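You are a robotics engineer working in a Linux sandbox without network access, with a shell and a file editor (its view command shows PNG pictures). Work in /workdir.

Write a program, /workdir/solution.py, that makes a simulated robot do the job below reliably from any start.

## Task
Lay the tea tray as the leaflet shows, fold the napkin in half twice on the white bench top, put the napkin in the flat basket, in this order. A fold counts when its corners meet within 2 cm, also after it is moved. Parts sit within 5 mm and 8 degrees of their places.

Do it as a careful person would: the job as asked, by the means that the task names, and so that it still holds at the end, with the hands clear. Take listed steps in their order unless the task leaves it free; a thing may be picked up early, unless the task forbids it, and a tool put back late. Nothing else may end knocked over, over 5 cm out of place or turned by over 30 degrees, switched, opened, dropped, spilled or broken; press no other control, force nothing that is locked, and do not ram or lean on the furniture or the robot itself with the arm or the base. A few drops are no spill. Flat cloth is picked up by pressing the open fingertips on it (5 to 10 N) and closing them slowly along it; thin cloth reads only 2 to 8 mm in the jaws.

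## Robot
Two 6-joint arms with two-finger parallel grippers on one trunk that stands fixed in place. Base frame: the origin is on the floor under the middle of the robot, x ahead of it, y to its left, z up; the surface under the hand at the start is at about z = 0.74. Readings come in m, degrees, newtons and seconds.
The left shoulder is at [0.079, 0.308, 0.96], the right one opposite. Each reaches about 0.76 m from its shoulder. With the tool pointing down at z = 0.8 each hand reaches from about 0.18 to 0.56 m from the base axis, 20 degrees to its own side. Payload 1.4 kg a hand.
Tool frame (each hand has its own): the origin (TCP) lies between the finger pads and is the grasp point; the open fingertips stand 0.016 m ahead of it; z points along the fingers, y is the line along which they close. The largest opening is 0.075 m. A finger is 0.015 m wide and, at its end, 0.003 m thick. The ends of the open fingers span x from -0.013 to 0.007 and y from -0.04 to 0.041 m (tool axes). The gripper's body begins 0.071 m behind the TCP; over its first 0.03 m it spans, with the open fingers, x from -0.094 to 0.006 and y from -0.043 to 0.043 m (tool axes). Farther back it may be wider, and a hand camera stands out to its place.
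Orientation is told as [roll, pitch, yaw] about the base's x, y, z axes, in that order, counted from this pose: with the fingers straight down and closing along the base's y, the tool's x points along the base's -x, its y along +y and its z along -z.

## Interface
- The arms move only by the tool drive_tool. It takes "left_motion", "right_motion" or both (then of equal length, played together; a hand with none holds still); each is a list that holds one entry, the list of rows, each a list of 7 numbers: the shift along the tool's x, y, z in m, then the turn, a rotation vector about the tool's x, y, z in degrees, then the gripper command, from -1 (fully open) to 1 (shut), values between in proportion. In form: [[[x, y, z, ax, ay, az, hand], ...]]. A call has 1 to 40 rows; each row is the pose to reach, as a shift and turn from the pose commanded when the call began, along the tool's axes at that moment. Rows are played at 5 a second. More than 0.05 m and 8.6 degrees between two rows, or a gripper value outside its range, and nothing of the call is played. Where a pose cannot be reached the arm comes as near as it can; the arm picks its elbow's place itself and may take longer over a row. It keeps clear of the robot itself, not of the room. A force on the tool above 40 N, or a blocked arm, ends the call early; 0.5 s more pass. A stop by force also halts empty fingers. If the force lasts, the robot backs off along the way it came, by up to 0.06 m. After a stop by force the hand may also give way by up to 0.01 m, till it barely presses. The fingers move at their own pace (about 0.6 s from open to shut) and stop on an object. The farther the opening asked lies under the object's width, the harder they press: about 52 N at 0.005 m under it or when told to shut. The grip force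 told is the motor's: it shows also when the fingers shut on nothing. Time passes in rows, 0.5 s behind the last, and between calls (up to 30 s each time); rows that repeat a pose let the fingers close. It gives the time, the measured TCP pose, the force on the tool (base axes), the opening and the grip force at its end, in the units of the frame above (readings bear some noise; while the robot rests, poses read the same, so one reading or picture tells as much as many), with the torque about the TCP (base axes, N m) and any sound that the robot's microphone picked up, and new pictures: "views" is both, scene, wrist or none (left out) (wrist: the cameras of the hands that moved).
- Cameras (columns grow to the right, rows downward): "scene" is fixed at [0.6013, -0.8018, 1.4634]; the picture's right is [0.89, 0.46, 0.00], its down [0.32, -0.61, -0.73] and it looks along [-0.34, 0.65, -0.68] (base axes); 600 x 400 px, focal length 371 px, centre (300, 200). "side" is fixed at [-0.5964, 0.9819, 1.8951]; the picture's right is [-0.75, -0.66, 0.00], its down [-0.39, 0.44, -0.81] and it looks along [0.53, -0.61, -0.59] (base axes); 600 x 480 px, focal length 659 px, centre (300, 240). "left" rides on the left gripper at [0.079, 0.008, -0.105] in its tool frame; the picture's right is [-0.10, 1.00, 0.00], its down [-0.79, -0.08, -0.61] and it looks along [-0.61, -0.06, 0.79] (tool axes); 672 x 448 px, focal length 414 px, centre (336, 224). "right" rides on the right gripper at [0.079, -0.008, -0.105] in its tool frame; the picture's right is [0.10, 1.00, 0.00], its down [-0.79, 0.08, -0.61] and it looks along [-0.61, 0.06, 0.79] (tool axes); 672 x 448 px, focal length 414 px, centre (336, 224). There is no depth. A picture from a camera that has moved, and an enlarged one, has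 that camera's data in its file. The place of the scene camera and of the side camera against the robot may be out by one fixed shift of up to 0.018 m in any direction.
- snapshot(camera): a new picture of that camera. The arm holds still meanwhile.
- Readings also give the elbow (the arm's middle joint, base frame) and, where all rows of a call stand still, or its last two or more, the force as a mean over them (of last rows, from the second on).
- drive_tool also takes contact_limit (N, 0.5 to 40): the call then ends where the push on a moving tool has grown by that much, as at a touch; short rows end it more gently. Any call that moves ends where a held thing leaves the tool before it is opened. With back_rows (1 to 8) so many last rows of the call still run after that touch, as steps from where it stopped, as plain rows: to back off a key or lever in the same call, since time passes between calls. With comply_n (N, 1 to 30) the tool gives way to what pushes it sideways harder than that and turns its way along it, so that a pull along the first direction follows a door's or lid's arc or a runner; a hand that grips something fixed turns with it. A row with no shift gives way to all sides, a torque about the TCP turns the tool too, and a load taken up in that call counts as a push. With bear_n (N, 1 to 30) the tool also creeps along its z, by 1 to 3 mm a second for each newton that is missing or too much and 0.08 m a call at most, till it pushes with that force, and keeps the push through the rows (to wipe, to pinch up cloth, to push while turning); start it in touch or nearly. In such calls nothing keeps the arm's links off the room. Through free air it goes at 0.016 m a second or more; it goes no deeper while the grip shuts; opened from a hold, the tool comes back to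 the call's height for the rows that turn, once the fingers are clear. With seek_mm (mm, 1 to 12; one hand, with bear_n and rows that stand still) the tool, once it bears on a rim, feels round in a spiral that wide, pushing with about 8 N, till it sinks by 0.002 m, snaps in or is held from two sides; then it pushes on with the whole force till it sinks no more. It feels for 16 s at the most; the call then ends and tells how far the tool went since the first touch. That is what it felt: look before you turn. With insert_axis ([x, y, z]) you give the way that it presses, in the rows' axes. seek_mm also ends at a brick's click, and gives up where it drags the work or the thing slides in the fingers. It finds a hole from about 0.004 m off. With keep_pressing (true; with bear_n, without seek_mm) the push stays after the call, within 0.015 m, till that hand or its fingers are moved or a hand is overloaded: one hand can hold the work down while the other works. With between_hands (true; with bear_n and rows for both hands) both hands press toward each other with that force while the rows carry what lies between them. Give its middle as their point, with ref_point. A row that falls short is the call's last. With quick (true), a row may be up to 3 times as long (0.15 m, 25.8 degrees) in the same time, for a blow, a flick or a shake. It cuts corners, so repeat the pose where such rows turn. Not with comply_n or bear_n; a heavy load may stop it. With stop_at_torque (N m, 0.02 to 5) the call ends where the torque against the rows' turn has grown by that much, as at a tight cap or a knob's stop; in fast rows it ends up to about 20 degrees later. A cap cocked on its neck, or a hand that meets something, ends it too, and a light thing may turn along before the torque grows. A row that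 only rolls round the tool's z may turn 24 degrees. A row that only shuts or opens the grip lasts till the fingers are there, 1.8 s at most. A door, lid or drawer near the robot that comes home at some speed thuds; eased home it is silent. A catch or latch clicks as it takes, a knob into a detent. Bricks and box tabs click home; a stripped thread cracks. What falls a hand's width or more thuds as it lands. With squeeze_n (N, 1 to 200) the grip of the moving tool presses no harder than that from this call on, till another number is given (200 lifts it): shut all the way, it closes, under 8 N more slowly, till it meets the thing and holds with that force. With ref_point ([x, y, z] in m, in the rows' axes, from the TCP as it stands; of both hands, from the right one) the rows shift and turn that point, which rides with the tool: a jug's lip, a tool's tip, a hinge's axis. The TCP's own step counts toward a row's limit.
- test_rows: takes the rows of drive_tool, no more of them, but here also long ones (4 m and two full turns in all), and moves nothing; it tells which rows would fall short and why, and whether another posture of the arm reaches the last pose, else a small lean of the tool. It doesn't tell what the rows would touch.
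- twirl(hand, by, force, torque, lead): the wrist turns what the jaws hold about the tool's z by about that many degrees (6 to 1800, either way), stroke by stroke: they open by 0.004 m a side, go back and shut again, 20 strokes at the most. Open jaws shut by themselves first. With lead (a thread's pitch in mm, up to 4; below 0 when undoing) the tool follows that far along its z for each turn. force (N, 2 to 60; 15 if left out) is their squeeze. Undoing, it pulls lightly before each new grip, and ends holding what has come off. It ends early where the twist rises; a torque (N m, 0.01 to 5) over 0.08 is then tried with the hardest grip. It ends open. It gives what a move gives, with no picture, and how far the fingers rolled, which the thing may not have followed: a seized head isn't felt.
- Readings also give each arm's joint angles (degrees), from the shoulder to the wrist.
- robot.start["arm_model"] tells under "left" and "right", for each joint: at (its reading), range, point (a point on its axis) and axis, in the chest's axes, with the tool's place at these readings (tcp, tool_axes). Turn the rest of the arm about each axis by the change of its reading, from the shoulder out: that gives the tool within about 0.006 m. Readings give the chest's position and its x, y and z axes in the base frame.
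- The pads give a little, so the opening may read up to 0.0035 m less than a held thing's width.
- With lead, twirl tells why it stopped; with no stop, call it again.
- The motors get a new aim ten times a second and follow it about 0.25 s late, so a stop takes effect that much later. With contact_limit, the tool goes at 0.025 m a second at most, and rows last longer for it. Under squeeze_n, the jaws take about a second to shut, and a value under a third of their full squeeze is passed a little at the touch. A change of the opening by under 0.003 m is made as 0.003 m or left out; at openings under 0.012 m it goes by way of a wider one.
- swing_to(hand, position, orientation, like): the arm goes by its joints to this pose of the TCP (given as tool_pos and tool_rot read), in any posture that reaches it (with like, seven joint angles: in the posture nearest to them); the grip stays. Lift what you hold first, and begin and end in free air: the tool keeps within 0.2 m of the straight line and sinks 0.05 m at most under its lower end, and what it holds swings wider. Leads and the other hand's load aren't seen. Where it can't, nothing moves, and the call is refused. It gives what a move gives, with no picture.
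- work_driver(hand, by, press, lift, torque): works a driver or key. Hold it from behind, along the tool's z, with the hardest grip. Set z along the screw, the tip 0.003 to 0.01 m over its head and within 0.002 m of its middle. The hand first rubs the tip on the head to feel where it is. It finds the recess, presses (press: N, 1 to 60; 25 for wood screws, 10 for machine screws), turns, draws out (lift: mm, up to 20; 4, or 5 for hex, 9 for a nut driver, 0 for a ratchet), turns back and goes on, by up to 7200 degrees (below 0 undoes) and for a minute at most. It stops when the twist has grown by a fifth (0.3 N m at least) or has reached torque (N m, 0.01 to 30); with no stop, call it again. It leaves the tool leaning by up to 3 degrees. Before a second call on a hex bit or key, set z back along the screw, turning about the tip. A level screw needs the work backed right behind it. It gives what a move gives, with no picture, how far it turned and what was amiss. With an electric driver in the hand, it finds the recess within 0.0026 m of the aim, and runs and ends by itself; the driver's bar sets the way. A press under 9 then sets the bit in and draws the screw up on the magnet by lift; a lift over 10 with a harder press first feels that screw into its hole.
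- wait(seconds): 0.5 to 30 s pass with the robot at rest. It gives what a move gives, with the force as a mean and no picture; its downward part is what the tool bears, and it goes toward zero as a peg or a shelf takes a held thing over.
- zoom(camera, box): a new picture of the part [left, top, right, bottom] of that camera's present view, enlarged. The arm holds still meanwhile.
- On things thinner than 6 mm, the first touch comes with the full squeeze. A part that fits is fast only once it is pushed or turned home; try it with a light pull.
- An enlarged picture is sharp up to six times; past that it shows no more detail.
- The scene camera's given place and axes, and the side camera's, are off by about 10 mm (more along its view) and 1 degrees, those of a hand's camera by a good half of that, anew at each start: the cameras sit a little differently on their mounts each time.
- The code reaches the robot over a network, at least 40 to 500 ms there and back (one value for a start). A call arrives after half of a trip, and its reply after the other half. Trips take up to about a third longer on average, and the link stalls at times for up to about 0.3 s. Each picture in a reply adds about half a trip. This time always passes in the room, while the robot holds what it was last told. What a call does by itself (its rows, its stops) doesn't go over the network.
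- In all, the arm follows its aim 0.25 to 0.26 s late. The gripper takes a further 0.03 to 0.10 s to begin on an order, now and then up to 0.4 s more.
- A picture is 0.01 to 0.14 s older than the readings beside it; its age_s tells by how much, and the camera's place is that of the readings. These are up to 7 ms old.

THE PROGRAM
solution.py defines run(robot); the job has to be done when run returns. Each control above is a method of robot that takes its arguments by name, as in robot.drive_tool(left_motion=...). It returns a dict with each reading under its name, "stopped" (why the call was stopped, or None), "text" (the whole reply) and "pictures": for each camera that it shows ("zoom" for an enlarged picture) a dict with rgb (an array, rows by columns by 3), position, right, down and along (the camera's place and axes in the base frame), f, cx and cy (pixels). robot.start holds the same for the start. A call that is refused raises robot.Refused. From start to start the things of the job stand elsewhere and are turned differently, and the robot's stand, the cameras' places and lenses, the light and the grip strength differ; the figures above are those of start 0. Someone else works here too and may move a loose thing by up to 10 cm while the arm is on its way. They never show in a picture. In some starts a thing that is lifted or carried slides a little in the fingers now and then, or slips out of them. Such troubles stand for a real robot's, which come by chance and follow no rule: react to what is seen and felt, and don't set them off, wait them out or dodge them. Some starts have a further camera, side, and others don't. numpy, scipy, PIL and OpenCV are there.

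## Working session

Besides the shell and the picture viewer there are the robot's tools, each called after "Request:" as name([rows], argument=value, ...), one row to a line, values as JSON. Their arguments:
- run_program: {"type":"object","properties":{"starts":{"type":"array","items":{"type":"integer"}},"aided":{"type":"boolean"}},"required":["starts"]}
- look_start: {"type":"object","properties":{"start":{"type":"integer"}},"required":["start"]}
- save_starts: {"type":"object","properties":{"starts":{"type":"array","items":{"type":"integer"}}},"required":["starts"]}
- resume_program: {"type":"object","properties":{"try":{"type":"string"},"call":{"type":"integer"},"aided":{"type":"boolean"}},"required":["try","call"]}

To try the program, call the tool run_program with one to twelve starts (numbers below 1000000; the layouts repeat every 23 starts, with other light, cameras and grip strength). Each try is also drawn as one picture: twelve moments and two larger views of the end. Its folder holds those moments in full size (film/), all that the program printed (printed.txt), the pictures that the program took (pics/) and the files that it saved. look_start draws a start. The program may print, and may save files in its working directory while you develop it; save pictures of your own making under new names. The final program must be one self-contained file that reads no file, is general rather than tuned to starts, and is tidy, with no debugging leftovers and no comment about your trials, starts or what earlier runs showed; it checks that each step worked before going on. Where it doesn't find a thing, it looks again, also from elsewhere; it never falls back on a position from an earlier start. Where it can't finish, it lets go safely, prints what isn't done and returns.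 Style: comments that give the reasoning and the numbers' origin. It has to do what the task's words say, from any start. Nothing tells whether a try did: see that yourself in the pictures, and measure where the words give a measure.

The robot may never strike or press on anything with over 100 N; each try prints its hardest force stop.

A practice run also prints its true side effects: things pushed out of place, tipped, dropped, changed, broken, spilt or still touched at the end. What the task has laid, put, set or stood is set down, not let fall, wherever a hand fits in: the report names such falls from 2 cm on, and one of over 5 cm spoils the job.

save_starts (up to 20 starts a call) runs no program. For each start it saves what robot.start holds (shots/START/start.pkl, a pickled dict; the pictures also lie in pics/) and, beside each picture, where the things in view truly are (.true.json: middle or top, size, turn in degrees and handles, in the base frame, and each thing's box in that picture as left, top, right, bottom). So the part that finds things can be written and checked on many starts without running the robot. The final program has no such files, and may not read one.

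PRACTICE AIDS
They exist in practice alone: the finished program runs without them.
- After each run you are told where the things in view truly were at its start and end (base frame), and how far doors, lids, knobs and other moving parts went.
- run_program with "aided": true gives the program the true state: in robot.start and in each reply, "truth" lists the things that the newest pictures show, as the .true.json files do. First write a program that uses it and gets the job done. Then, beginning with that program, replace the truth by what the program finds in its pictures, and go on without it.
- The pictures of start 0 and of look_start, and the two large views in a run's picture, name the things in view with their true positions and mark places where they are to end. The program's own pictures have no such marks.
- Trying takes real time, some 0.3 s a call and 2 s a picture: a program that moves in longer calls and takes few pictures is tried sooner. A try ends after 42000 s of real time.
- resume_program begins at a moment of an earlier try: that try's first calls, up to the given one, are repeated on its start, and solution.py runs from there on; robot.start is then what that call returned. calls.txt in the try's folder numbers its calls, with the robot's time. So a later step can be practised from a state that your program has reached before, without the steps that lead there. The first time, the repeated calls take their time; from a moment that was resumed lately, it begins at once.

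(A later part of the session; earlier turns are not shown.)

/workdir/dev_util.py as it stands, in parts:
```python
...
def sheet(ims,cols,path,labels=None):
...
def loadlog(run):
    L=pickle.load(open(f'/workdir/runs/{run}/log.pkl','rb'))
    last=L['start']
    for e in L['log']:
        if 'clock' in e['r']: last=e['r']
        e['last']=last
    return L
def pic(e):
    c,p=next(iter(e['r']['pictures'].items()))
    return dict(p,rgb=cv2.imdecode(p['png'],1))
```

Request:
run_program(starts=[100,101,102,103,104,106,107,108,109,111,112,2], aided=true)

```text
start 100: the program ran to its end; ended at 48 s after 25 calls; force stops 0; side effects: tea napkin is still touched; picture: runs/017_start100/film.png
truly, at the start (base frame, m): tea tray middle [0.321, 0.421, 0.748], turned -77.0 degrees; clay teapot middle [0.54, 0.249, 0.773], turned 10.0 degrees; tea tin middle [0.62, 0.45, 0.774], turned -54.0 degrees; small cup middle [0.296, 0.226, 0.768], turned -7.0 degrees; small cup middle [0.508, -0.215, 0.768], turned -23.0 degrees; small cup middle [0.513, -0.429, 0.768], turned -31.0 degrees; tea strainer middle [0.602, -0.327, 0.758], turned 117.0 degrees; teapot lid middle [0.499, -0.301, 0.753], turned -85.0 degrees; napkin middle [0.384, -0.001, 0.74], its own corners [[0.229, 0.158, 0.742], [0.226, -0.145, 0.741], [0.53, -0.153, 0.741], [0.532, 0.149, 0.741]], 100% lying open; white bench top top [0.528, 0.0, 0.74], turned -90.0 degrees; napkin basket top [0.299, -0.322, 0.744], turned -93.0 degrees; flat basket middle [0.299, -0.322, 0.754], turned -93.0 degrees
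truly, at the end (base frame, m): tea tray middle [0.321, 0.421, 0.748], turned -77.0 degrees; clay teapot middle [0.54, 0.249, 0.773], turned 10.0 degrees; tea tin middle [0.62, 0.45, 0.774], turned -54.0 degrees; small cup middle [0.296, 0.226, 0.768], turned -7.0 degrees; small cup middle [0.508, -0.215, 0.768], turned -23.0 degrees; small cup middle [0.513, -0.429, 0.768], turned -31.0 degrees; tea strainer middle [0.602, -0.327, 0.758], turned 117.0 degrees; teapot lid middle [0.499, -0.301, 0.753], turned -85.0 degrees; napkin middle [0.391, 0.012, 0.743], its own corners [[0.273, 0.178, 0.741], [0.234, -0.123, 0.741], [0.524, -0.141, 0.741], [0.513, 0.159, 0.741]], 92% lying open; white bench top top [0.528, 0.0, 0.74], turned -90.0 degrees; flat basket middle [0.299, -0.322, 0.754], turned -93.0 degrees; leaflet middle [0.759, 0.009, 0.873], turned -90.0 degrees
GAVE UP f1 missed

start 101: the program ran to its end; ended at 43 s after 25 calls; force stops 0; side effects: tea napkin is still touched; picture: runs/017_start101/film.png
truly, at the start (base frame, m): tea tray middle [0.347, 0.134, 0.748], turned -180.0 degrees; clay teapot middle [0.567, 0.177, 0.773], turned 82.0 degrees; tea tin middle [0.476, 0.33, 0.774], turned -168.0 degrees; small cup middle [0.585, 0.003, 0.768], turned -136.0 degrees; small cup middle [0.543, -0.553, 0.768], turned 179.0 degrees; small cup middle [0.573, -0.633, 0.768], turned -79.0 degrees; tea strainer middle [0.587, -0.145, 0.758], turned 49.0 degrees; teapot lid middle [0.605, -0.311, 0.753], turned -73.0 degrees; napkin middle [0.384, -0.151, 0.74], its own corners [[0.229, 0.008, 0.742], [0.226, -0.295, 0.741], [0.53, -0.303, 0.741], [0.532, -0.001, 0.741]], 100% lying open; white bench top top [0.528, -0.15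, 0.74], turned -90.0 degrees; napkin basket top [0.306, -0.435, 0.744], turned -92.0 degrees; flat basket middle [0.306, -0.435, 0.754], turned -92.0 degrees
truly, at the end (base frame, m): tea tray middle [0.347, 0.134, 0.748], turned -180.0 degrees; clay teapot middle [0.567, 0.177, 0.773], turned 82.0 degrees; tea tin middle [0.476, 0.33, 0.774], turned -168.0 degrees; small cup middle [0.585, 0.003, 0.768], turned -136.0 degrees; small cup middle [0.543, -0.553, 0.768], turned 179.0 degrees; small cup middle [0.573, -0.633, 0.768], turned -79.0 degrees; tea strainer middle [0.587, -0.145, 0.758], turned 49.0 degrees; teapot lid middle [0.605, -0.311, 0.753], turned -73.0 degrees; napkin middle [0.384, -0.151, 0.742], its own corners [[0.232, 0.006, 0.742], [0.24, -0.298, 0.741], [0.507, -0.306, 0.741], [0.533, -0.005, 0.741]], 96% lying open; white bench top top [0.528, -0.15, 0.74], turned -90.0 degrees; napkin basket top [0.306, -0.435, 0.744], turned -92.0 degrees; flat basket middle [0.306, -0.435, 0.754], turned -92.0 degrees; leaflet middle [0.77, -0.099, 0.873], turned -89.0 degrees
GAVE UP f1 missed

start 102: the program ran to its end; ended at 42 s after 24 calls; force stops 0; side effects: tea napkin is still touched; picture: runs/017_start102/film.png
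truly, at the start (base frame, m): tea tray middle [0.298, 0.346, 0.748], turned -91.0 degrees; clay teapot middle [0.528, 0.232, 0.773], turned -14.0 degrees; tea tin middle [0.709, 0.344, 0.774], turned 104.0 degrees; small cup middle [0.481, 0.455, 0.768], turned 46.0 degrees; small cup middle [0.549, -0.198, 0.768], turned 107.0 degrees; small cup middle [0.663, -0.268, 0.768], turned 169.0 degrees; tea strainer middle [0.456, -0.194, 0.758], turned 5.0 degrees; teapot lid middle [0.569, -0.456, 0.753], turned -9.0 degrees; napkin middle [0.384, -0.001, 0.74], its own corners [[0.229, 0.158, 0.742], [0.226, -0.145, 0.741], [0.53, -0.153, 0.741], [0.532, 0.149, 0.741]], 100% lying open; white bench top top [0.528, 0.0, 0.74], turned -90.0 degrees; napkin basket top [0.29, -0.309, 0.744], turned -86.0 degrees; flat basket middle [0.29, -0.309, 0.754], turned -86.0 degrees
truly, at the end (base frame, m): tea tray middle [0.298, 0.346, 0.748], turned -91.0 degrees; clay teapot middle [0.528, 0.232, 0.773], turned -14.0 degrees; tea tin middle [0.709, 0.344, 0.774], turned 104.0 degrees; small cup middle [0.481, 0.455, 0.768], turned 46.0 degrees; small cup middle [0.549, -0.198, 0.768], turned 107.0 degrees; small cup middle [0.663, -0.268, 0.768], turned 169.0 degrees; tea strainer middle [0.456, -0.194, 0.758], turned 5.0 degrees; teapot lid middle [0.569, -0.456, 0.753], turned -9.0 degrees; napkin middle [0.388, 0.004, 0.743], its own corners [[0.256, 0.169, 0.742], [0.23, -0.134, 0.741], [0.532, -0.145, 0.741], [0.513, 0.156, 0.741]], 95% lying open; white bench top top [0.528, 0.0, 0.74], turned -90.0 degrees; napkin basket top [0.29, -0.309, 0.744], turned -86.0 degrees; flat basket middle [0.29, -0.309, 0.754], turned -86.0 degrees; leaflet middle [0.723, 0.001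, 0.873], turned -90.0 degrees
GAVE UP f1 missed

start 103: the program ran to its end; ended at 194 s after 84 calls; force stops 0; side effects: none; picture: runs/017_start103/film.png
truly, at the start (base frame, m): tea tray middle [0.373, 0.486, 0.748], turned 86.0 degrees; clay teapot middle [0.55, 0.246, 0.773], turned -9.0 degrees; tea tin middle [0.592, 0.383, 0.774], turned -148.0 degrees; small cup middle [0.625, 0.484, 0.768], turned -12.0 degrees; small cup middle [0.697, -0.273, 0.768], turned 96.0 degrees; small cup middle [0.554, -0.358, 0.768], turned 58.0 degrees; tea strainer middle [0.546, -0.449, 0.758], turned 82.0 degrees; teapot lid middle [0.456, -0.282, 0.753], turned -28.0 degrees; napkin middle [0.384, -0.001, 0.74], its own corners [[0.229, 0.158, 0.742], [0.226, -0.145, 0.741], [0.53, -0.153, 0.741], [0.532, 0.149, 0.741]], 100% lying open; white bench top top [0.528, 0.0, 0.74], turned -90.0 degrees; napkin basket top [0.283, -0.289, 0.744], turned -91.0 degrees; flat basket middle [0.283, -0.289, 0.754], turned -91.0 degrees
truly, at the end (base frame, m): tea tray middle [0.373, 0.486, 0.748], turned 86.0 degrees; clay teapot middle [0.55, 0.246, 0.773], turned -9.0 degrees; tea tin middle [0.592, 0.383, 0.774], turned -148.0 degrees; small cup middle [0.625, 0.484, 0.768], turned -12.0 degrees; small cup middle [0.697, -0.273, 0.768], turned 96.0 degrees; small cup middle [0.554, -0.358, 0.768], turned 58.0 degrees; tea strainer middle [0.546, -0.449, 0.758], turned 82.0 degrees; teapot lid middle [0.456, -0.282, 0.753], turned -28.0 degrees; napkin middle [0.294, -0.242, 0.76], its own corners [[0.239, -0.21, 0.757], [0.23, -0.145, 0.741], [0.397, -0.172, 0.741], [0.273, -0.177, 0.761]], 34% lying open; white bench top top [0.528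, 0.0, 0.74], turned -90.0 degrees; napkin basket top [0.283, -0.289, 0.744], turned -91.0 degrees; flat basket middle [0.283, -0.289, 0.754], turned -91.0 degrees

start 104: the program ran to its end; ended at 45 s after 25 calls; force stops 0; side effects: tea napkin is still touched; picture: runs/017_start104/film.png
truly, at the start (base frame, m): tea tray middle [0.365, 0.238, 0.748], turned -81.0 degrees; clay teapot middle [0.57, 0.172, 0.773], turned 180.0 degrees; tea tin middle [0.597, 0.432, 0.774], turned -125.0 degrees; small cup middle [0.55, 0.331, 0.768], turned -114.0 degrees; small cup middle [0.576, -0.349, 0.768], turned -113.0 degrees; small cup middle [0.656, -0.444, 0.768], turned 93.0 degrees; tea strainer middle [0.517, -0.475, 0.758], turned -150.0 degrees; teapot lid middle [0.565, -0.259, 0.753], turned 2.0 degrees; napkin middle [0.369, -0.112, 0.74], its own corners [[0.206, 0.038, 0.742], [0.219, -0.264, 0.741], [0.523, -0.256, 0.741], [0.509, 0.046, 0.741]], 100% lying open; white bench top top [0.528, -0.1, 0.74], turned -90.0 degrees; napkin basket top [0.294, -0.393, 0.744], turned -85.0 degrees; flat basket middle [0.294, -0.393, 0.754], turned -85.0 degrees
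truly, at the end (base frame, m): tea tray middle [0.365, 0.238, 0.748], turned -81.0 degrees; clay teapot middle [0.57, 0.172, 0.773], turned 180.0 degrees; tea tin middle [0.597, 0.432, 0.774], turned -125.0 degrees; small cup middle [0.55, 0.331, 0.768], turned -114.0 degrees; small cup middle [0.576, -0.349, 0.768], turned -113.0 degrees; small cup middle [0.656, -0.444, 0.768], turned 93.0 degrees; tea strainer middle [0.517, -0.475, 0.758], turned -150.0 degrees; teapot lid middle [0.565, -0.259, 0.753], turned 2.0 degrees; napkin middle [0.366, -0.12, 0.743], its own corners [[0.211, 0.028, 0.742], [0.237, -0.275, 0.741], [0.5, -0.266, 0.751], [0.507, 0.034, 0.741]], 96% lying open; white bench top top [0.528, -0.1, 0.74], turned -90.0 degrees; napkin basket top [0.294, -0.393, 0.744], turned -85.0 degrees; flat basket middle [0.294, -0.393, 0.754], turned -85.0 degrees; leaflet middle [0.768, -0.122, 0.873], turned -90.0 degrees
GAVE UP f1 missed

start 106: the program ran to its end; ended at 43 s after 24 calls; force stops 0; side effects: tea napkin is still touched; picture: runs/017_start106/film.png
truly, at the start (base frame, m): tea tray middle [0.327, 0.254, 0.748], turned -98.0 degrees; clay teapot middle [0.534, 0.193, 0.773], turned -96.0 degrees; tea tin middle [0.606, 0.333, 0.774], turned -168.0 degrees; small cup middle [0.394, 0.486, 0.768], turned 21.0 degrees; small cup middle [0.506, -0.361, 0.768], turned -55.0 degrees; small cup middle [0.464, -0.528, 0.768], turned -45.0 degrees; tea strainer middle [0.67, -0.364, 0.758], turned -23.0 degrees; teapot lid middle [0.582, -0.125, 0.753], turned 14.0 degrees; napkin middle [0.363, -0.049, 0.74], its own corners [[0.215, 0.117, 0.742], [0.198, -0.185, 0.741], [0.501, -0.208, 0.741], [0.518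, 0.094, 0.741]], 100% lying open; white bench top top [0.528, -0.05, 0.74], turned -90.0 degrees; napkin basket top [0.325, -0.329, 0.744], turned -83.0 degrees; flat basket middle [0.325, -0.329, 0.754], turned -83.0 degrees
truly, at the end (base frame, m): tea tray middle [0.327, 0.254, 0.748], turned -98.0 degrees; clay teapot middle [0.534, 0.193, 0.773], turned -96.0 degrees; tea tin middle [0.606, 0.333, 0.774], turned -168.0 degrees; small cup middle [0.394, 0.486, 0.768], turned 21.0 degrees; small cup middle [0.506, -0.361, 0.768], turned -55.0 degrees; small cup middle [0.464, -0.528, 0.768], turned -45.0 degrees; tea strainer middle [0.67, -0.364, 0.758], turned -23.0 degrees; teapot lid middle [0.582, -0.125, 0.753], turned 14.0 degrees; napkin middle [0.368, -0.029, 0.744], its own corners [[0.28, 0.139, 0.743], [0.203, -0.151, 0.741], [0.502, -0.182, 0.741], [0.489, 0.119, 0.741]], 91% lying open; white bench top top [0.528, -0.05, 0.74], turned -90.0 degrees; napkin basket top [0.325, -0.329, 0.744], turned -83.0 degrees; flat basket middle [0.325, -0.329, 0.754], turned -83.0 degrees; leaflet middle [0.761, -0.023, 0.873], turned -88.0 degrees
GAVE UP f1 missed

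start 107: the program ran to its end; ended at 36 s after 24 calls; force stops 0; side effects: none; picture: runs/017_start107/film.png
truly, at the start (base frame, m): tea tray middle [0.349, 0.373, 0.748], turned -93.0 degrees; clay teapot middle [0.548, 0.276, 0.773], turned -7.0 degrees; tea tin middle [0.653, 0.472, 0.774], turned 126.0 degrees; small cup middle [0.346, 0.564, 0.768], turned 90.0 degrees; small cup middle [0.549, -0.23, 0.768], turned -78.0 degrees; small cup middle [0.615, -0.383, 0.768], turned 76.0 degrees; tea strainer middle [0.5, -0.408, 0.758], turned 124.0 degrees; teapot lid middle [0.671, -0.177, 0.753], turned -76.0 degrees; napkin middle [0.48, 0.044, 0.74], its own corners [[0.323, 0.2, 0.742], [0.324, -0.102, 0.741], [0.628, -0.106, 0.741], [0.627, 0.195, 0.741]], 100% lying open; white bench top top [0.578, 0.05, 0.74], turned -90.0 degrees; napkin basket top [0.351, -0.223, 0.744], turned -84.0 degrees; flat basket middle [0.351, -0.223, 0.754], turned -84.0 degrees
truly, at the end (base frame, m): tea tray middle [0.349, 0.373, 0.748], turned -93.0 degrees; clay teapot middle [0.548, 0.276, 0.773], turned -7.0 degrees; tea tin middle [0.653, 0.472, 0.774], turned 126.0 degrees; small cup middle [0.346, 0.564, 0.768], turned 90.0 degrees; small cup middle [0.549, -0.23, 0.768], turned -78.0 degrees; small cup middle [0.615, -0.383, 0.768], turned 76.0 degrees; tea strainer middle [0.5, -0.408, 0.758], turned 124.0 degrees; teapot lid middle [0.671, -0.177, 0.753], turned -76.0 degrees; napkin middle [0.48, 0.038, 0.741], its own corners [[0.328, 0.195, 0.742], [0.327, -0.108, 0.741], [0.626, -0.113, 0.741], [0.624, 0.189, 0.741]], 100% lying open; white bench top top [0.578, 0.05, 0.74], turned -90.0 degrees; napkin basket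 top [0.351, -0.223, 0.744], turned -84.0 degrees; flat basket middle [0.351, -0.223, 0.754], turned -84.0 degrees; leaflet middle [0.764, 0.103, 0.873], turned -96.0 degrees
GAVE UP f1 missed

start 108: the program ran to its end; ended at 100 s after 51 calls; force stops 0; side effects: tea napkin is still touched; picture: runs/017_start108/film.png
truly, at the start (base frame, m): tea tray middle [0.301, 0.243, 0.748], turned -93.0 degrees; clay teapot middle [0.504, 0.232, 0.773], turned -14.0 degrees; tea tin middle [0.486, 0.484, 0.774], turned 78.0 degrees; small cup middle [0.471, 0.403, 0.768], turned 0.0 degrees; small cup middle [0.513, -0.262, 0.768], turned -95.0 degrees; small cup middle [0.579, -0.177, 0.768], turned 157.0 degrees; tea strainer middle [0.474, -0.385, 0.758], turned -111.0 degrees; teapot lid middle [0.582, -0.354, 0.753], turned 156.0 degrees; napkin middle [0.384, -0.051, 0.74], its own corners [[0.229, 0.108, 0.742], [0.226, -0.195, 0.741], [0.53, -0.203, 0.741], [0.532, 0.099, 0.741]], 100% lying open; white bench top top [0.528, -0.05, 0.74], turned -90.0 degrees; napkin basket top [0.287, -0.361, 0.744], turned -91.0 degrees; flat basket middle [0.287, -0.361, 0.754], turned -91.0 degrees
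truly, at the end (base frame, m): tea tray middle [0.301, 0.243, 0.748], turned -93.0 degrees; clay teapot middle [0.504, 0.232, 0.773], turned -14.0 degrees; tea tin middle [0.486, 0.484, 0.774], turned 78.0 degrees; small cup middle [0.471, 0.403, 0.768], turned 0.0 degrees; small cup middle [0.513, -0.262, 0.768], turned -95.0 degrees; small cup middle [0.579, -0.177, 0.768], turned 157.0 degrees; tea strainer middle [0.474, -0.385, 0.758], turned -111.0 degrees; teapot lid middle [0.582, -0.354, 0.753], turned 156.0 degrees; napkin middle [0.43, -0.025, 0.749], its own corners [[0.278, 0.048, 0.742], [0.471, -0.186, 0.741], [0.497, -0.13, 0.748], [0.348, 0.098, 0.741]], 46% lying open; white bench top top [0.528, -0.05, 0.74], turned -90.0 degrees; napkin basket top [0.287, -0.361, 0.744], turned -91.0 degrees; leaflet middle [0.767, -0.05, 0.873], turned -90.0 degrees; flat basket middle [0.287, -0.361, 0.754], turned -91.0 degrees
GAVE UP f2 missed

start 109: the program ran to its end; ended at 38 s after 24 calls; force stops 0; side effects: tea napkin is still touched; picture: runs/017_start109/film.png
truly, at the start (base frame, m): tea tray middle [0.338, 0.159, 0.748], turned -89.0 degrees; clay teapot middle [0.54, 0.09, 0.773], turned -6.0 degrees; tea tin middle [0.569, 0.233, 0.774], turned 167.0 degrees; small cup middle [0.62, 0.362, 0.768], turned -169.0 degrees; small cup middle [0.561, -0.378, 0.768], turned 162.0 degrees; small cup middle [0.576, -0.536, 0.768], turned -111.0 degrees; tea strainer middle [0.627, -0.142, 0.758], turned 85.0 degrees; teapot lid middle [0.714, -0.371, 0.753], turned 5.0 degrees; napkin middle [0.385, -0.148, 0.74], its own corners [[0.231, 0.011, 0.742], [0.226, -0.291, 0.741], [0.53, -0.301, 0.741], [0.534,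 0.001, 0.741]], 100% lying open; white bench top top [0.578, -0.15, 0.74], turned -90.0 degrees; napkin basket top [0.359, -0.46, 0.744], turned -91.0 degrees; flat basket middle [0.359, -0.46, 0.754], turned -91.0 degrees
truly, at the end (base frame, m): tea tray middle [0.338, 0.159, 0.748], turned -89.0 degrees; clay teapot middle [0.54, 0.09, 0.773], turned -6.0 degrees; tea tin middle [0.569, 0.233, 0.774], turned 167.0 degrees; small cup middle [0.62, 0.362, 0.768], turned -169.0 degrees; small cup middle [0.561, -0.378, 0.768], turned 162.0 degrees; small cup middle [0.576, -0.536, 0.768], turned -111.0 degrees; tea strainer middle [0.627, -0.142, 0.758], turned 85.0 degrees; teapot lid middle [0.714, -0.371, 0.753], turned 5.0 degrees; napkin middle [0.385, -0.142, 0.742], its own corners [[0.246, 0.021, 0.745], [0.229, -0.282, 0.741], [0.53, -0.292, 0.741], [0.517, 0.009, 0.741]], 97% lying open; white bench top top [0.578, -0.15, 0.74], turned -90.0 degrees; napkin basket top [0.359, -0.46, 0.744], turned -91.0 degrees; flat basket middle [0.359, -0.46, 0.754], turned -91.0 degrees; leaflet middle [0.808, -0.103, 0.873], turned -91.0 degrees
GAVE UP f1 missed

start 111: the program ran to its end; ended at 47 s after 25 calls; force stops 0; side effects: tea napkin is still touched; picture: runs/017_start111/film.png
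truly, at the start (base frame, m): tea tray middle [0.363, 0.283, 0.748], turned -90.0 degrees; clay teapot middle [0.565, 0.188, 0.773], turned 3.0 degrees; tea tin middle [0.764, 0.268, 0.774], turned -118.0 degrees; small cup middle [0.487, 0.484, 0.768], turned 100.0 degrees; small cup middle [0.535, -0.304, 0.768], turned -117.0 degrees; small cup middle [0.53, -0.396, 0.768], turned -152.0 degrees; tea strainer middle [0.714, -0.318, 0.758], turned -98.0 degrees; teapot lid middle [0.741, -0.41, 0.753], turned -84.0 degrees; napkin middle [0.45, -0.064, 0.74], its own corners [[0.304, 0.103, 0.742], [0.284, -0.198, 0.741], [0.587, -0.225, 0.741], [0.607, 0.077, 0.741]], 100% lying open; white bench top top [0.578, -0.05, 0.74], turned -90.0 degrees; napkin basket top [0.342, -0.336, 0.744], turned -84.0 degrees; flat basket middle [0.342, -0.336, 0.754], turned -84.0 degrees
truly, at the end (base frame, m): tea tray middle [0.363, 0.283, 0.748], turned -90.0 degrees; clay teapot middle [0.565, 0.188, 0.773], turned 3.0 degrees; tea tin middle [0.764, 0.268, 0.774], turned -118.0 degrees; small cup middle [0.487, 0.484, 0.768], turned 100.0 degrees; small cup middle [0.535, -0.304, 0.768], turned -117.0 degrees; small cup middle [0.53, -0.396, 0.768], turned -152.0 degrees; tea strainer middle [0.714, -0.318, 0.758], turned -98.0 degrees; teapot lid middle [0.741, -0.41, 0.753], turned -84.0 degrees; napkin middle [0.457, -0.051, 0.744], its own corners [[0.357, 0.121, 0.741], [0.289, -0.174, 0.741], [0.589, -0.209, 0.741], [0.583, 0.092, 0.741]], 93% lying open; white bench top top [0.578, -0.05, 0.74], turned -90.0 degrees; napkin basket top [0.342, -0.336, 0.744], turned -84.0 degrees; flat basket middle [0.342, -0.336, 0.754], turned -84.0 degrees; leaflet middle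 [0.762, -0.048, 0.873], turned -92.0 degrees
GAVE UP f1 missed

start 112: the program ran to its end; ended at 158 s after 77 calls; force stops 0; side effects: none; picture: runs/017_start112/film.png
truly, at the start (base frame, m): tea tray middle [0.319, 0.146, 0.748], turned -95.0 degrees; clay teapot middle [0.534, 0.163, 0.773], turned 176.0 degrees; tea tin middle [0.436, 0.324, 0.774], turned -13.0 degrees; small cup middle [0.615, 0.332, 0.768], turned -129.0 degrees; small cup middle [0.578, -0.316, 0.768], turned 22.0 degrees; small cup middle [0.478, -0.533, 0.768], turned 161.0 degrees; tea strainer middle [0.479, -0.415, 0.758], turned -75.0 degrees; teapot lid middle [0.579, -0.586, 0.753], turned -72.0 degrees; napkin middle [0.457, -0.143, 0.74], its own corners [[0.295, 0.008, 0.742], [0.306, -0.293, 0.741], [0.608, -0.289, 0.741], [0.599, 0.012, 0.741]], 100% lying open; white bench top top [0.528, -0.15, 0.74], turned -90.0 degrees; napkin basket top [0.32, -0.442, 0.744], turned -91.0 degrees; flat basket middle [0.32, -0.442, 0.754], turned -91.0 degrees
truly, at the end (base frame, m): tea tray middle [0.319, 0.146, 0.748], turned -95.0 degrees; clay teapot middle [0.534, 0.163, 0.773], turned 176.0 degrees; tea tin middle [0.436, 0.324, 0.774], turned -13.0 degrees; small cup middle [0.615, 0.332, 0.768], turned -129.0 degrees; small cup middle [0.578, -0.316, 0.768], turned 22.0 degrees; small cup middle [0.478, -0.533, 0.768], turned 161.0 degrees; tea strainer middle [0.479, -0.415, 0.758], turned -75.0 degrees; teapot lid middle [0.579, -0.586, 0.753], turned -72.0 degrees; napkin middle [0.316, -0.473, 0.758], its own corners [[0.291, -0.347, 0.772], [0.304, -0.506, 0.745], [0.394, -0.456, 0.745], [0.262, -0.386, 0.745]], 25% lying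 open; white bench top top [0.528, -0.15, 0.74], turned -90.0 degrees; napkin basket top [0.32, -0.442, 0.744], turned -91.0 degrees; flat basket middle [0.32, -0.442, 0.754], turned -91.0 degrees

start 2: the program ran to its end; ended at 40 s after 24 calls; force stops 0; side effects: none; picture: runs/017_start2/film.png
truly, at the start (base frame, m): tea tray middle [0.367, 0.387, 0.748], turned -87.0 degrees; clay teapot middle [0.578, 0.322, 0.773], turned 0.0 degrees; tea tin middle [0.76, 0.353, 0.774], turned -31.0 degrees; small cup middle [0.649, 0.528, 0.768], turned -75.0 degrees; small cup middle [0.676, -0.341, 0.768], turned -127.0 degrees; small cup middle [0.637, -0.237, 0.768], turned 156.0 degrees; tea strainer middle [0.546, -0.172, 0.758], turned -99.0 degrees; teapot lid middle [0.554, -0.351, 0.753], turned -85.0 degrees; napkin middle [0.452, 0.05, 0.74], its own corners [[0.287, 0.199, 0.742], [0.303, -0.103, 0.741], [0.607, -0.093, 0.741], [0.591, 0.209, 0.741]], 100% lying open; white bench top top [0.578, 0.05, 0.74], turned -90.0 degrees; napkin basket top [0.354, -0.275, 0.744], turned -99.0 degrees; flat basket middle [0.354, -0.275, 0.754], turned -99.0 degrees
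truly, at the end (base frame, m): tea tray middle [0.367, 0.387, 0.748], turned -87.0 degrees; clay teapot middle [0.578, 0.322, 0.773], turned 0.0 degrees; tea tin middle [0.76, 0.353, 0.774], turned -31.0 degrees; small cup middle [0.649, 0.528, 0.768], turned -75.0 degrees; small cup middle [0.676, -0.341, 0.768], turned -127.0 degrees; small cup middle [0.637, -0.237, 0.768], turned 156.0 degrees; tea strainer middle [0.546, -0.172, 0.758], turned -99.0 degrees; teapot lid middle [0.554, -0.351, 0.753], turned -85.0 degrees; napkin middle [0.452, 0.048, 0.741], its own corners [[0.289, 0.195, 0.742], [0.308, -0.107, 0.741], [0.606, -0.095, 0.741], [0.588, 0.207, 0.741]], 100% lying open; white bench top top [0.578, 0.05, 0.74], turned -90.0 degrees; napkin basket top [0.354, -0.275, 0.744], turned -99.0 degrees; flat basket middle [0.354, -0.275, 0.754], turned -99.0 degrees; leaflet middle [0.773, 0.032, 0.873], turned -89.0 degrees
GAVE UP f1 missed
```

```bash
cd /workdir; for s in 100 101 102 103 104 106 107 108 109 111 112 2; do echo == $s; grep -v 'NAP start\|GAVE' runs/017_start$s/trace.txt | cut -c1-130 | head -6; done
```

```text
== 100
19 press l 0 [1.2,0.3,-0.9] 5.9 0.04 r 0 [1.5,0.4,-3.6] 4.2 0.04
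22 shut l 0 [0.9,18.6,0.5] 5.3 0.0018 r 0 [2.5,17.5,0.1] 3.2 0.0
25 up [0.0018, 0.0]
== 101
19 press l 0 [-0.7,1.,-0.1] 4.7 0.035 r 0 [-0.8,0.2,-4.8] 5.2 0.035
22 shut l 0 [-2.9,17.2,0.4] 4.1 0.0 r 0 [-0.,14.6,0.2] 6.0 0.0018
25 up [0.0, 0.0018]
== 102
18 press l 0 [1.3,-0.1,0.8] 6.6 0.045 r 0 [-0.7,-0.6,-2.9] 4.9 0.045
21 shut l 0 [0.7,21.1,0.9] 3.8 0.0021 r 0 [0.4,18.9,0.6] 4.3 0.0
24 up [0.0021, 0.0]
== 103
19 press l 0 [2.3,0.6,-0.5] 6.8 0.0449 r 0 [-1.7,-0.3,-4.2] 5.7 0.0449
22 shut l 0 [-0.5,22.5,0.4] 3.6 0.0023 r 0 [-0.8,17.7,0.1] 5.4 0.0016
25 up [0.0023, 0.0016]
27 NAP hanging c [0.298, 0.007, 0.862] top 0.927 open 0.34 x-pairs [98, -40] [98, -20] y-pairs [-30, 290] [-30, 270] max 335 [0.22
28 NAP laid c [0.447, 0.004, 0.745] top 0.77 open 0.64 x-pairs [131, -10] [112, -2] y-pairs [-13, 303] [6, 295] max 329 [0.33,0.15
28 held [0.0023, 0.0016]
== 104
19 press l 0 [-0.8,2.3,0.2] 6.2 0.0349 r 0 [2.8,-0.6,-2.6] 4.1 0.0349
22 shut l 0 [-1.1,20.2,0.8] 3.1 0.0 r 0 [5.,15.4,0.6] 4.3 0.0018
25 up [0.0, 0.0018]
== 106
18 press l 0 [-1.8,0.7,3.1] 8.6 0.0399 r 0 [0.2,0.5,-5.] 4.3 0.0399
21 shut l 0 [-2.5,18.6,0.8] 4.8 0.0069 r 0 [-0.5,18.,-0.2] 6.5 0.0
24 up [0.002, 0.0]
== 107
18 press l 0 [-1.6,0.1,0.9] 4.8 0.04 r 0 [0.1,0.5,-3.1] 2.9 0.04
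21 shut l 0 [-2.5,20.1,0.1] 3.3 0.0 r 0 [0.6,18.8,0.7] 2.3 0.0
24 up [0.0, 0.0]
== 108
19 press l 0 [0.4,0.9,-0.4] 5.8 0.0328 r 0 [1.8,-0.1,-1.6] 9.3 0.033
22 shut l 0 [-0.4,15.4,0.9] 5.6 0.0035 r 0 [1.2,12.1,0.4] 7.4 0.0051
25 up [0.0012, 0.0011]
27 NAP hanging c [0.336, -0.128, 0.835] top 0.916 open 0.33 x-pairs [68, 92] [62, 107] y-pairs [-219, 201] [-213, 186] max 329 [0.
28 NAP laid c [0.424, -0.031, 0.747] top 0.767 open 0.51 x-pairs [60, 66] [29, 58] y-pairs [-206, 218] [-175, 226] max 319 [0.259,
28 held [0.001, 0.0011]
== 109
18 press l 0 [-0.1,0.2,0.4] 4.7 0.0398 r 0 [0.1,0.6,-3.2] 5.5 0.0401
21 shut l 0 [-2.1,17.9,1.] 3.4 0.0019 r 0 [1.5,16.3,-0.4] 2.8 0.0
24 up [0.0019, 0.0]
== 111
19 press l 0 [-1.3,1.7,1.2] 4.3 0.035 r 0 [-1.,0.6,-3.1] 3.3 0.035
22 shut l 0 [-1.2,17.8,0.6] 2.8 0.0017 r 0 [1.4,18.2,0.4] 3.0 0.0
25 up [0.0017, 0.0]
== 112
19 press l 8 [1.3,-0.5,-0.6] 4.8 0.0449 r 0 [2.2,-0.4,-3.7] 3.8 0.0449
22 shut l 8 [-2.6,22.,0.7] 2.2 0.0021 r 0 [2.9,20.7,0.3] 3.5 0.0021
25 up [0.0021, 0.0019]
27 NAP hanging c [0.284, -0.14, 0.857] top 0.931 open 0.36 x-pairs [87, -9] [113, 8] y-pairs [-43, 293] [-69, 276] max 325 [0.212,
28 NAP laid c [0.428, -0.136, 0.75] top 0.774 open 0.48 x-pairs [76, -21] [130, -4] y-pairs [15, 299] [-39, 282] max 324 [0.35,0.0
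28 held [0.0021, 0.0019]
== 2
18 press l 0 [-2.7,0.8,0.6] 5.6 0.0306 r 0 [0.7,-0.6,-2.] 2.9 0.0303
21 shut l 0 [-2.6,13.7,0.] 3.2 0.0 r 0 [2.4,13.9,0.7] 3.2 0.0
24 up [0.0, 0.0]
```

```bash
cd /workdir && cat > shut.py <<'EOF'
import sys
from dev_util import *
# close-ups of the jaws: shut.py run starts tag
ims=[];lab=[]
for s in sys.argv[2].split(','):
    L=loadlog(f'{sys.argv[1]}_start{s}')
    for e in L['log']:
        c=e['args'].get('camera')
        if e['call']=='snapshot' and c in('left','right'):
            if e['n']>2 and any(l['call']=='drive_tool' and l['r'].get(c+'_tool_pos',[0,0,1])[2]<.80 for l in L['log'][e['n']-3:e['n']-1]) and (len(sys.argv)<4 or e['tag']==sys.argv[3]):
                im=pic(e)['rgb'][::-1,::-1]; ims.append(cv2.resize(im[110:400,150:522],(310,242),interpolation=cv2.INTER_AREA)); lab.append(f"{s} {e['n']} {c[0]}")
sheet(ims,6,'v/a.png',lab)
EOF
python3 shut.py 017 100,101,102,103,104,106,107,108,109,111,112,2 f1
```

```text
(no output)
```

View /workdir/v/a.png

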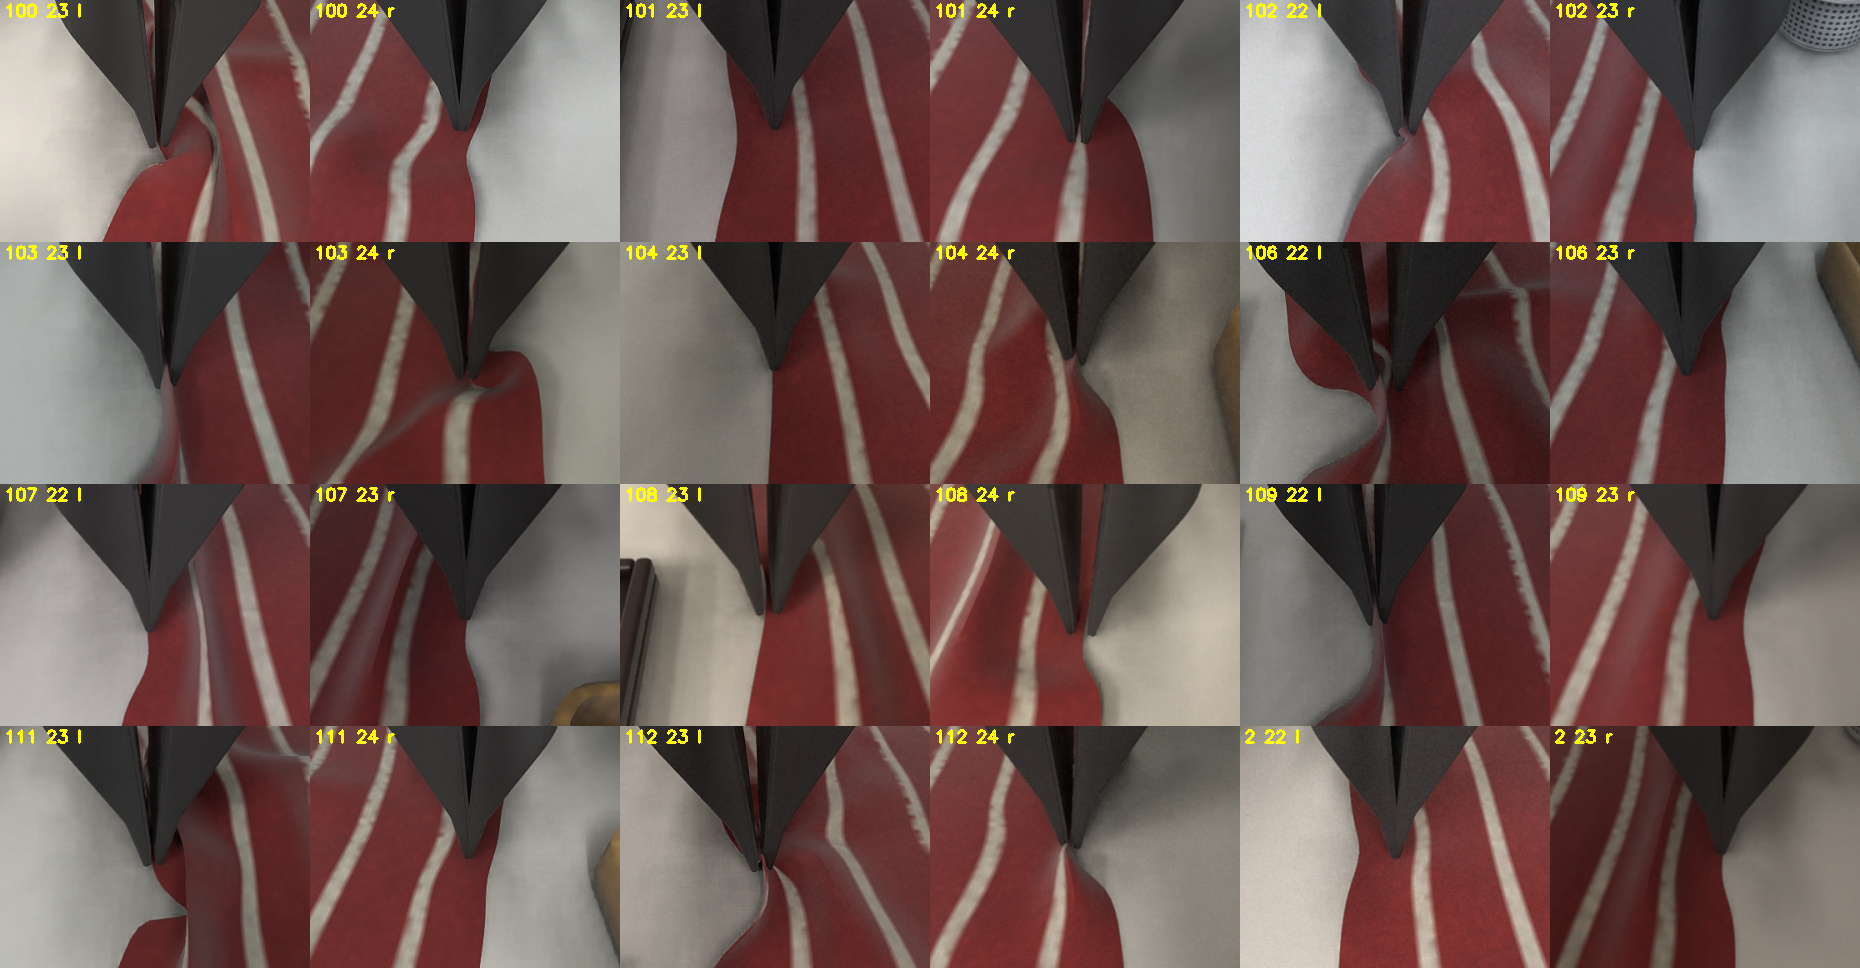

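```bash
cd /workdir && cat dev_util.py | head -60; cat src/35_calibrate.py
```

```text
import pickle, json, numpy as np, cv2
from PIL import Image
def load(s): return pickle.load(open(f'/workdir/shots/{s}/start.pkl','rb'))
def truth(s):
    import glob
    out=[]
    for f in glob.glob(f'/workdir/shots/{s}/pics/*.true.json'):
        for t in json.load(open(f))['things']:
            key=(t['name'],tuple(t.get('centre',t.get('top'))))
            if key not in [k for k,_ in out]: out.append((key,t))
    return [t for _,t in out]
def sheet(ims,cols,path,labels=None):
    h=max(i.shape[0] for i in ims); w=max(i.shape[1] for i in ims)
    rows=(len(ims)+cols-1)//cols
    S=np.zeros((rows*h,cols*w,3),np.uint8)
    for k,i in enumerate(ims):
        i=np.ascontiguousarray(i).copy()
        if i.ndim==2: i=np.dstack([i]*3)
        if labels: cv2.putText(i,str(labels[k]),(4,16),0,0.55,(255,255,0),2)
        S[k//cols*h:k//cols*h+i.shape[0],k%cols*w:k%cols*w+i.shape[1]]=i
    Image.fromarray(S).save(path)
def loadlog(run):
    L=pickle.load(open(f'/workdir/runs/{run}/log.pkl','rb'))
    last=L['start']
    for e in L['log']:
        if 'clock' in e['r']: last=e['r']
        e['last']=last
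    return L
def pic(e):
    c,p=next(iter(e['r']['pictures'].items()))
    return dict(p,rgb=cv2.imdecode(p['png'],1))
# ---------------------------------------------------------------- calibration

# The edge of a finger as its own camera sees it (tool frame, y from the finger's inner face):
# up the far side, across the tip, down the near side.
FINGER_EDGE = np.array([[-0.0478, 0.0020, -0.0332], [-0.0179, 0.0001, 0.0012], [-0.0054, 0.0002, 0.0155],
                        [0.0049, 0.0001, 0.0154], [0.0057, 0.0027, 0.0161], [0.0069, 0.0069, -0.0132],
                        [0.0083, 0.0212, -0.0509]])
FINGER_SHADOW = np.vstack([FINGER_EDGE, [[0.009, 0.026, -0.066], [-0.02, 0.026, -0.075], [-0.06, 0.002, -0.06]]])
FINGERTIP = 0.016

# The tray's rings in its own frame (x, y, radius of the 6 mm wide band's middle), from the
# leaflet's view from above: teapot, tin, three cups.
RINGS = np.array([[-0.045, 0.035, 0.0376], [0.075, 0.050, 0.0271],
                  [-0.075, -0.058, 0.0246], [0.0, -0.058, 0.0246], [0.075, -0.058, 0.0246]])
RING_LEVEL = BENCH + 0.012
TRAY_FLOOR, TRAY_RIM = BENCH + 0.008, BENCH + 0.016
TRAY_HALF = np.array([0.12, 0.10])
BASKET_HALF, BASKET_FLOOR, BASKET_RIM = 0.0955, BENCH + 0.004, BENCH + 0.028
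SEARCH_STEP = 0.004

Sighting = namedtuple('Sighting', 'view landmark seen weights')


def finger_pixels(view, mount, mount_axes, shape=FINGER_EDGE):
    both = np.array([shape * [1, side, 1] + [0, side * view.gap / 2, 0] for side in (1, -1)])
    local = (both - mount) @ mount_axes
    return view.centre + view.f * local[..., :2] / local[..., 2:]


def find_mount(arm, views):
    """Set the camera's true place on the gripper from the dark fingers' outline in its pictures.

    The views must have the same opening. Each pixel's brightest value among them is used,
    so that the fingers stand out wherever some picture has a light ground behind them.
    """
    bright = np.max([view.rgb.astype(np.float32).mean(axis=2) for view in views], axis=0)
    counts = [8, 4, 3, 2, 6, 12]
    piece = np.repeat(np.arange(6), counts)
    share = np.concatenate([0.05 + 0.9 * (np.arange(n) + 0.5) / n for n in counts])[:, None]
    mount, mount_axes = np.array(MOUNTS[arm.side][0]), turn(MOUNTS[arm.side][1])

    def outline(change):
        corners = finger_pixels(views[0], mount + change[:3], turn(change[3:]) @ mount_axes)
        way = corners[:, piece + 1] - corners[:, piece]
        normals = unit(way)[..., ::-1] * [[[1, -1]], [[-1, 1]]]
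        return (corners[:, piece] + way * share).reshape(-1, 2), normals.reshape(-1, 2)

    def contrast(change):
        pixels, normals = outline(change)
        outer, inner = sample(bright, np.array([pixels + 6 * normals, pixels - 6 * normals])) + 8
        return np.clip(np.log(outer / inner), -0.3, 0.7).mean()

    sideways = np.arange(-0.016, 0.017, 0.002)
    change = max((np.r_[mount_axes @ [x, y, z], 0, 0, 0] for x in sideways for y in sideways
                  for z in np.arange(-0.016, 0.017, 0.004)), key=contrast)
    for reach in (9, 6, 4, 3):
        pixels, normals = outline(change)
        steps, places = across(pixels, normals, reach)
        values = sample(bright, places)
        at, rise = peak_of((values[:, 3:] - values[:, :-3]) / values.max(axis=1, keepdims=True))
        edges = pixels + normals * (steps[0] + 0.5 * at + 0.75)[:, None]
        good = (rise > 0.12) & (values[:, :3].mean(axis=1) < 0.7 * values[:, -3:].mean(axis=1)) & (pixels[:, 1] < 360)

        def misfit(x):
            p, n = outline(x)
            return np.r_[((edges - p) * n).sum(axis=1)[good] / 0.4, x[:3] / 0.005, x[3:] / 0.007]
        fit = least_squares(misfit, change, loss='soft_l1', x_scale=0.001)
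        change = fit.x
    if (abs(fit.fun[:-6]) < 2).sum() < 40:
        raise Trouble(f'the {arm.side} fingers are not clear in their camera')
    arm.mount, arm.mount_axes = mount + change[:3], turn(change[3:]) @ mount_axes


class Landmark:
    """A rigid thing lying on the bench, by which a camera can tell where it is."""
    level = BENCH

    def __init__(self, x, y, yaw):
        self.place, self.yaw = np.array([x, y, self.level]), yaw
        self.axes = about_z(yaw)

    def local(self, points):
        return (points - self.place) @ self.axes

    def sight(self, view, leeway=np.repeat([0.03, 0.08], 3)):
        """The camera's pose in this thing's frame, and the weights of its six errors."""
        seen = view.moved(self.local(view.place), self.axes.T @ view.axes)
        change = self.rough_change(seen, leeway)
        for reach in self.reaches:
            seen = seen.changed(change)
            misses = self.measure(seen, reach)
            fit = least_squares(lambda x: np.r_[misses(seen.changed(x)), x / leeway], np.zeros(6),
                                loss='soft_l1', x_scale=0.01)
            change = fit.x
        if np.median(abs(fit.fun[:-6])) > 0.8:
            raise Trouble('the landmark does not fit')
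        # The joints' play (0.6 mm, 0.15 degrees) comes on top of what the picture leaves open.
        spread = np.linalg.inv(fit.jac.T @ fit.jac) + np.diag(np.repeat([0.0006, 0.0026], 3) ** 2)
        return Sighting(view, self, seen.changed(change), np.linalg.inv(np.linalg.cholesky(spread)))

    @classmethod
    def best_match(cls, grid, yaws, scales, score_for):
        """The highest of score_for(places of a kernel in the thing's frame) over the grid, and the thing there."""
        around = grid_over([-0.16, -0.16], [0.161, 0.161], SEARCH_STEP)
        best = (-1.0, None)
        for yaw in rad(yaws):
            for scale in scales:
                score = sum(cv2.filter2D(image, -1, (part / part.sum()).astype(np.float32), borderType=0)
                            for image, part in score_for(around @ about_z(yaw)[:2, :2] / scale))
                at = np.unravel_index(score.argmax(), score.shape)
                if score[at] > best[0]:
                    best = (float(score[at]), cls(*grid[at], yaw))
        return best


def goldness(view):
    red, green, blue = np.moveaxis(view.colour, -1, 0)
    return np.maximum(0, np.minimum(green - blue, 2.2 * (green - 0.55 * red)))


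def off_rings(points):
    """Signed distance of tray-frame points from the nearest ring's middle line."""
    misses = np.linalg.norm(points[..., None, :2] - RINGS[:, :2], axis=-1) - RINGS[:, 2]
    return np.take_along_axis(misses, abs(misses).argmin(axis=-1)[..., None], -1)[..., 0]


class Tray(Landmark):
    level, reaches = RING_LEVEL, (0.009, 0.007, 0.007)

    def ring(self, index):
        """The spot on the tray's floor in the middle of a ring."""
        return at_height(self.place + self.axes @ [*RINGS[index, :2], 0], TRAY_FLOOR)

    @classmethod
    def search(cls, view, yaws=range(0, 360, 5)):
        """Best match of gold rings on a dark ground in this view: (score up to 1, tray)."""
        grid = grid_over([0.0, -0.4], [0.8, 0.9], SEARCH_STEP)
        gold = ramp(goldness(view), 0.08, 0.2)
        dark = ramp(view.colour.max(axis=2), 0.75, 0.5) * (1 - gold)
        gold, dark = (view.from_above(image, grid, RING_LEVEL) for image in (gold, dark))
        gold_nearby = cv2.GaussianBlur(cv2.dilate(gold, np.ones((2, 2))), (0, 0), 0.8)

        def score_for(local):
            miss = abs(off_rings(local))
            return ((0.65 * gold_nearby, miss < 0.003),
                    (0.35 * dark - 0.8 * gold, (miss > 0.010) & (abs(local) < TRAY_HALF - 0.006).all(axis=-1)))
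        return cls.best_match(grid, yaws, (0.93, 1.0, 1.07), score_for)

    @staticmethod
    def rough_change(seen, leeway):
        gold = np.argwhere((goldness(seen) > 0.14) & (seen.clear > 0))[:, ::-1] + 0.5
        gold = gold[abs(off_rings(seen.on_level(gold, 0))) < 0.016]
        if len(gold) < 150:
            raise Trouble('no rings in view')
        gold = gold[::len(gold) // 600 + 1]
        return least_squares(lambda x: np.r_[off_rings(seen.changed(x).on_level(gold, 0)) / 0.003, x / leeway],
                             np.zeros(6), loss='cauchy', x_scale=0.01).x

    @staticmethod
    def measure(seen, reach):
        """Find the rings' middle lines; gives the function that tells a camera pose's misfit to them."""
        angles = np.arange(48) * np.pi / 24
        rings = np.repeat(RINGS, 48, axis=0)
        outward = np.tile(np.c_[np.cos(angles), np.sin(angles), 0 * angles], (5, 1))
        middles = rings * [1, 1, 0] + outward * rings[:, 2:]
        steps = np.arange(-reach, reach + 1e-6, 0.0003)
        pixels = seen.pixels(middles[:, None] + outward[:, None] * steps[:, None])
        gold = sample(goldness(seen), pixels)
        top = gold.max(axis=1, keepdims=True) + 1e-6
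        band = ramp(gold / top, 0.35, 0.65)
        width, middle = band.sum(axis=1) * 0.0003, (band * steps).sum(axis=1) / (band.sum(axis=1) + 1e-6)
        ends = sample(seen.colour.max(axis=2), pixels[:, [0, -1]]).max(axis=1)
        good = (seen.shows(pixels).all(axis=1) & (top[:, 0] > 0.1) & (band[:, [0, -1]].max(axis=1) == 0)
                & (width > 0.004) & (width < 0.009) & (ends < 0.8))
        if good.sum() < 12:
            raise Trouble('too little of the rings in view')
        found, rings = seen.pixels(middles + outward * middle[:, None])[good], rings[good]
        return lambda view: (np.linalg.norm((view.on_level(found, 0) - rings)[:, :2], axis=1) - rings[:, 2]) / 0.0005


class Basket(Landmark):
    reaches = (22, 10, 5, 3)

    @classmethod
    def search(cls, view, yaws=range(-45, 45, 5)):
        """Best match of a tan square in this view: (score up to 1, basket)."""
        grid = grid_over([0.0, -0.9], [0.8, 0.5], SEARCH_STEP)
        tan = view.from_above(ramp(goldness(view) / view.colour.max(axis=2), 0.12, 0.22), grid, BENCH + 0.016)

        def score_for(local):
            out = abs(local).max(axis=-1) - BASKET_HALF
            return (tan, out < 0), (-0.7 * tan, (out > 0.008) & (out < 0.024))
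        return cls.best_match(grid, yaws, (1.05,), score_for)

    @staticmethod
    def rough_change(seen, leeway):
        return np.zeros(6)

    @staticmethod
    def measure(seen, reach):
        """Find the outline of the overhanging rim; seen from outside, that is its lower edge, 4 mm down."""
        outward = np.repeat([flat(angle) for angle in np.arange(4) * np.pi / 2], 30, axis=0)
        way = np.cross(UP, outward)
        points = outward * BASKET_HALF + way * np.tile(np.linspace(-0.08, 0.08, 30), 4)[:, None]
        points[:, 2] = BASKET_RIM - BENCH - 0.004 * (outward @ seen.place > BASKET_HALF)
        pixels, normals = seen.edge(points, way, outward)
        steps, places = across(pixels, normals, reach + 2)
        tan = sample(goldness(seen), places)
        beyond = np.maximum.accumulate(tan[:, ::-1], axis=1)[:, ::-1]
        at, drop = peak_of(np.where(beyond[:, 4:] < 0.6 * tan[:, :-4].max(axis=1, keepdims=True),
                                    tan[:, :-4] - tan[:, 4:], 0))
        good = (drop > 0.05) & seen.shows(places).all(axis=1)
        if (good.reshape(4, -1).sum(axis=1) >= 8).sum() < 3:
            raise Trouble('too little of the basket in view')
        found = pixels + normals * (steps[0] + 0.5 * at + 1)[:, None]
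        return lambda view: ((view.pixels(points) - found) * normals).sum(axis=1)[good] / 0.7


def fit_arm(arm, sightings, loose):
    """Set an arm's offsets, and the places of the `loose` landmarks, from sightings; gives each one's misfit.

    Only the wrist may be far off. The first arm also fixes the common frame, by leaving
    its hand, in the middle of its workspace, where the readings put it.
    """
    usual = np.array([0.0, 0.3, 1.6, 1.2, np.pi / 2, 0.0])
    usual_place = arm.chain(usual)[0]
    before = [np.r_[thing.place[:2], thing.yaw] for thing in loose]

    def misfit(x):
        arm.offset, arm.shift = x[:6], x[6:9]
        for thing, was, change in zip(loose, before, x[9:].reshape(-1, 3)):
            thing.__init__(*(was + change))
        errors = []
        for view, thing, seen, weights in sightings:
            view.recalibrate()
            errors.append(weights @ np.r_[thing.local(view.place) - seen.place,
                                          turn_of(thing.axes.T @ view.axes @ seen.axes.T)])
        return np.r_[np.concatenate(errors), x[:6] / rad([0.3, 0.3, 0.3, 6, 6, 6]),
                     (arm.pose(usual)[0] - usual_place) / 0.01, x[9:] / 0.3]
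    fit = least_squares(misfit, np.r_[arm.offset, arm.shift, np.zeros(3 * len(loose))],
                        x_scale=0.01, loss='soft_l1', f_scale=2)
    return np.sqrt((misfit(fit.x)[:6 * len(sightings)].reshape(-1, 6) ** 2).mean(axis=1))
```

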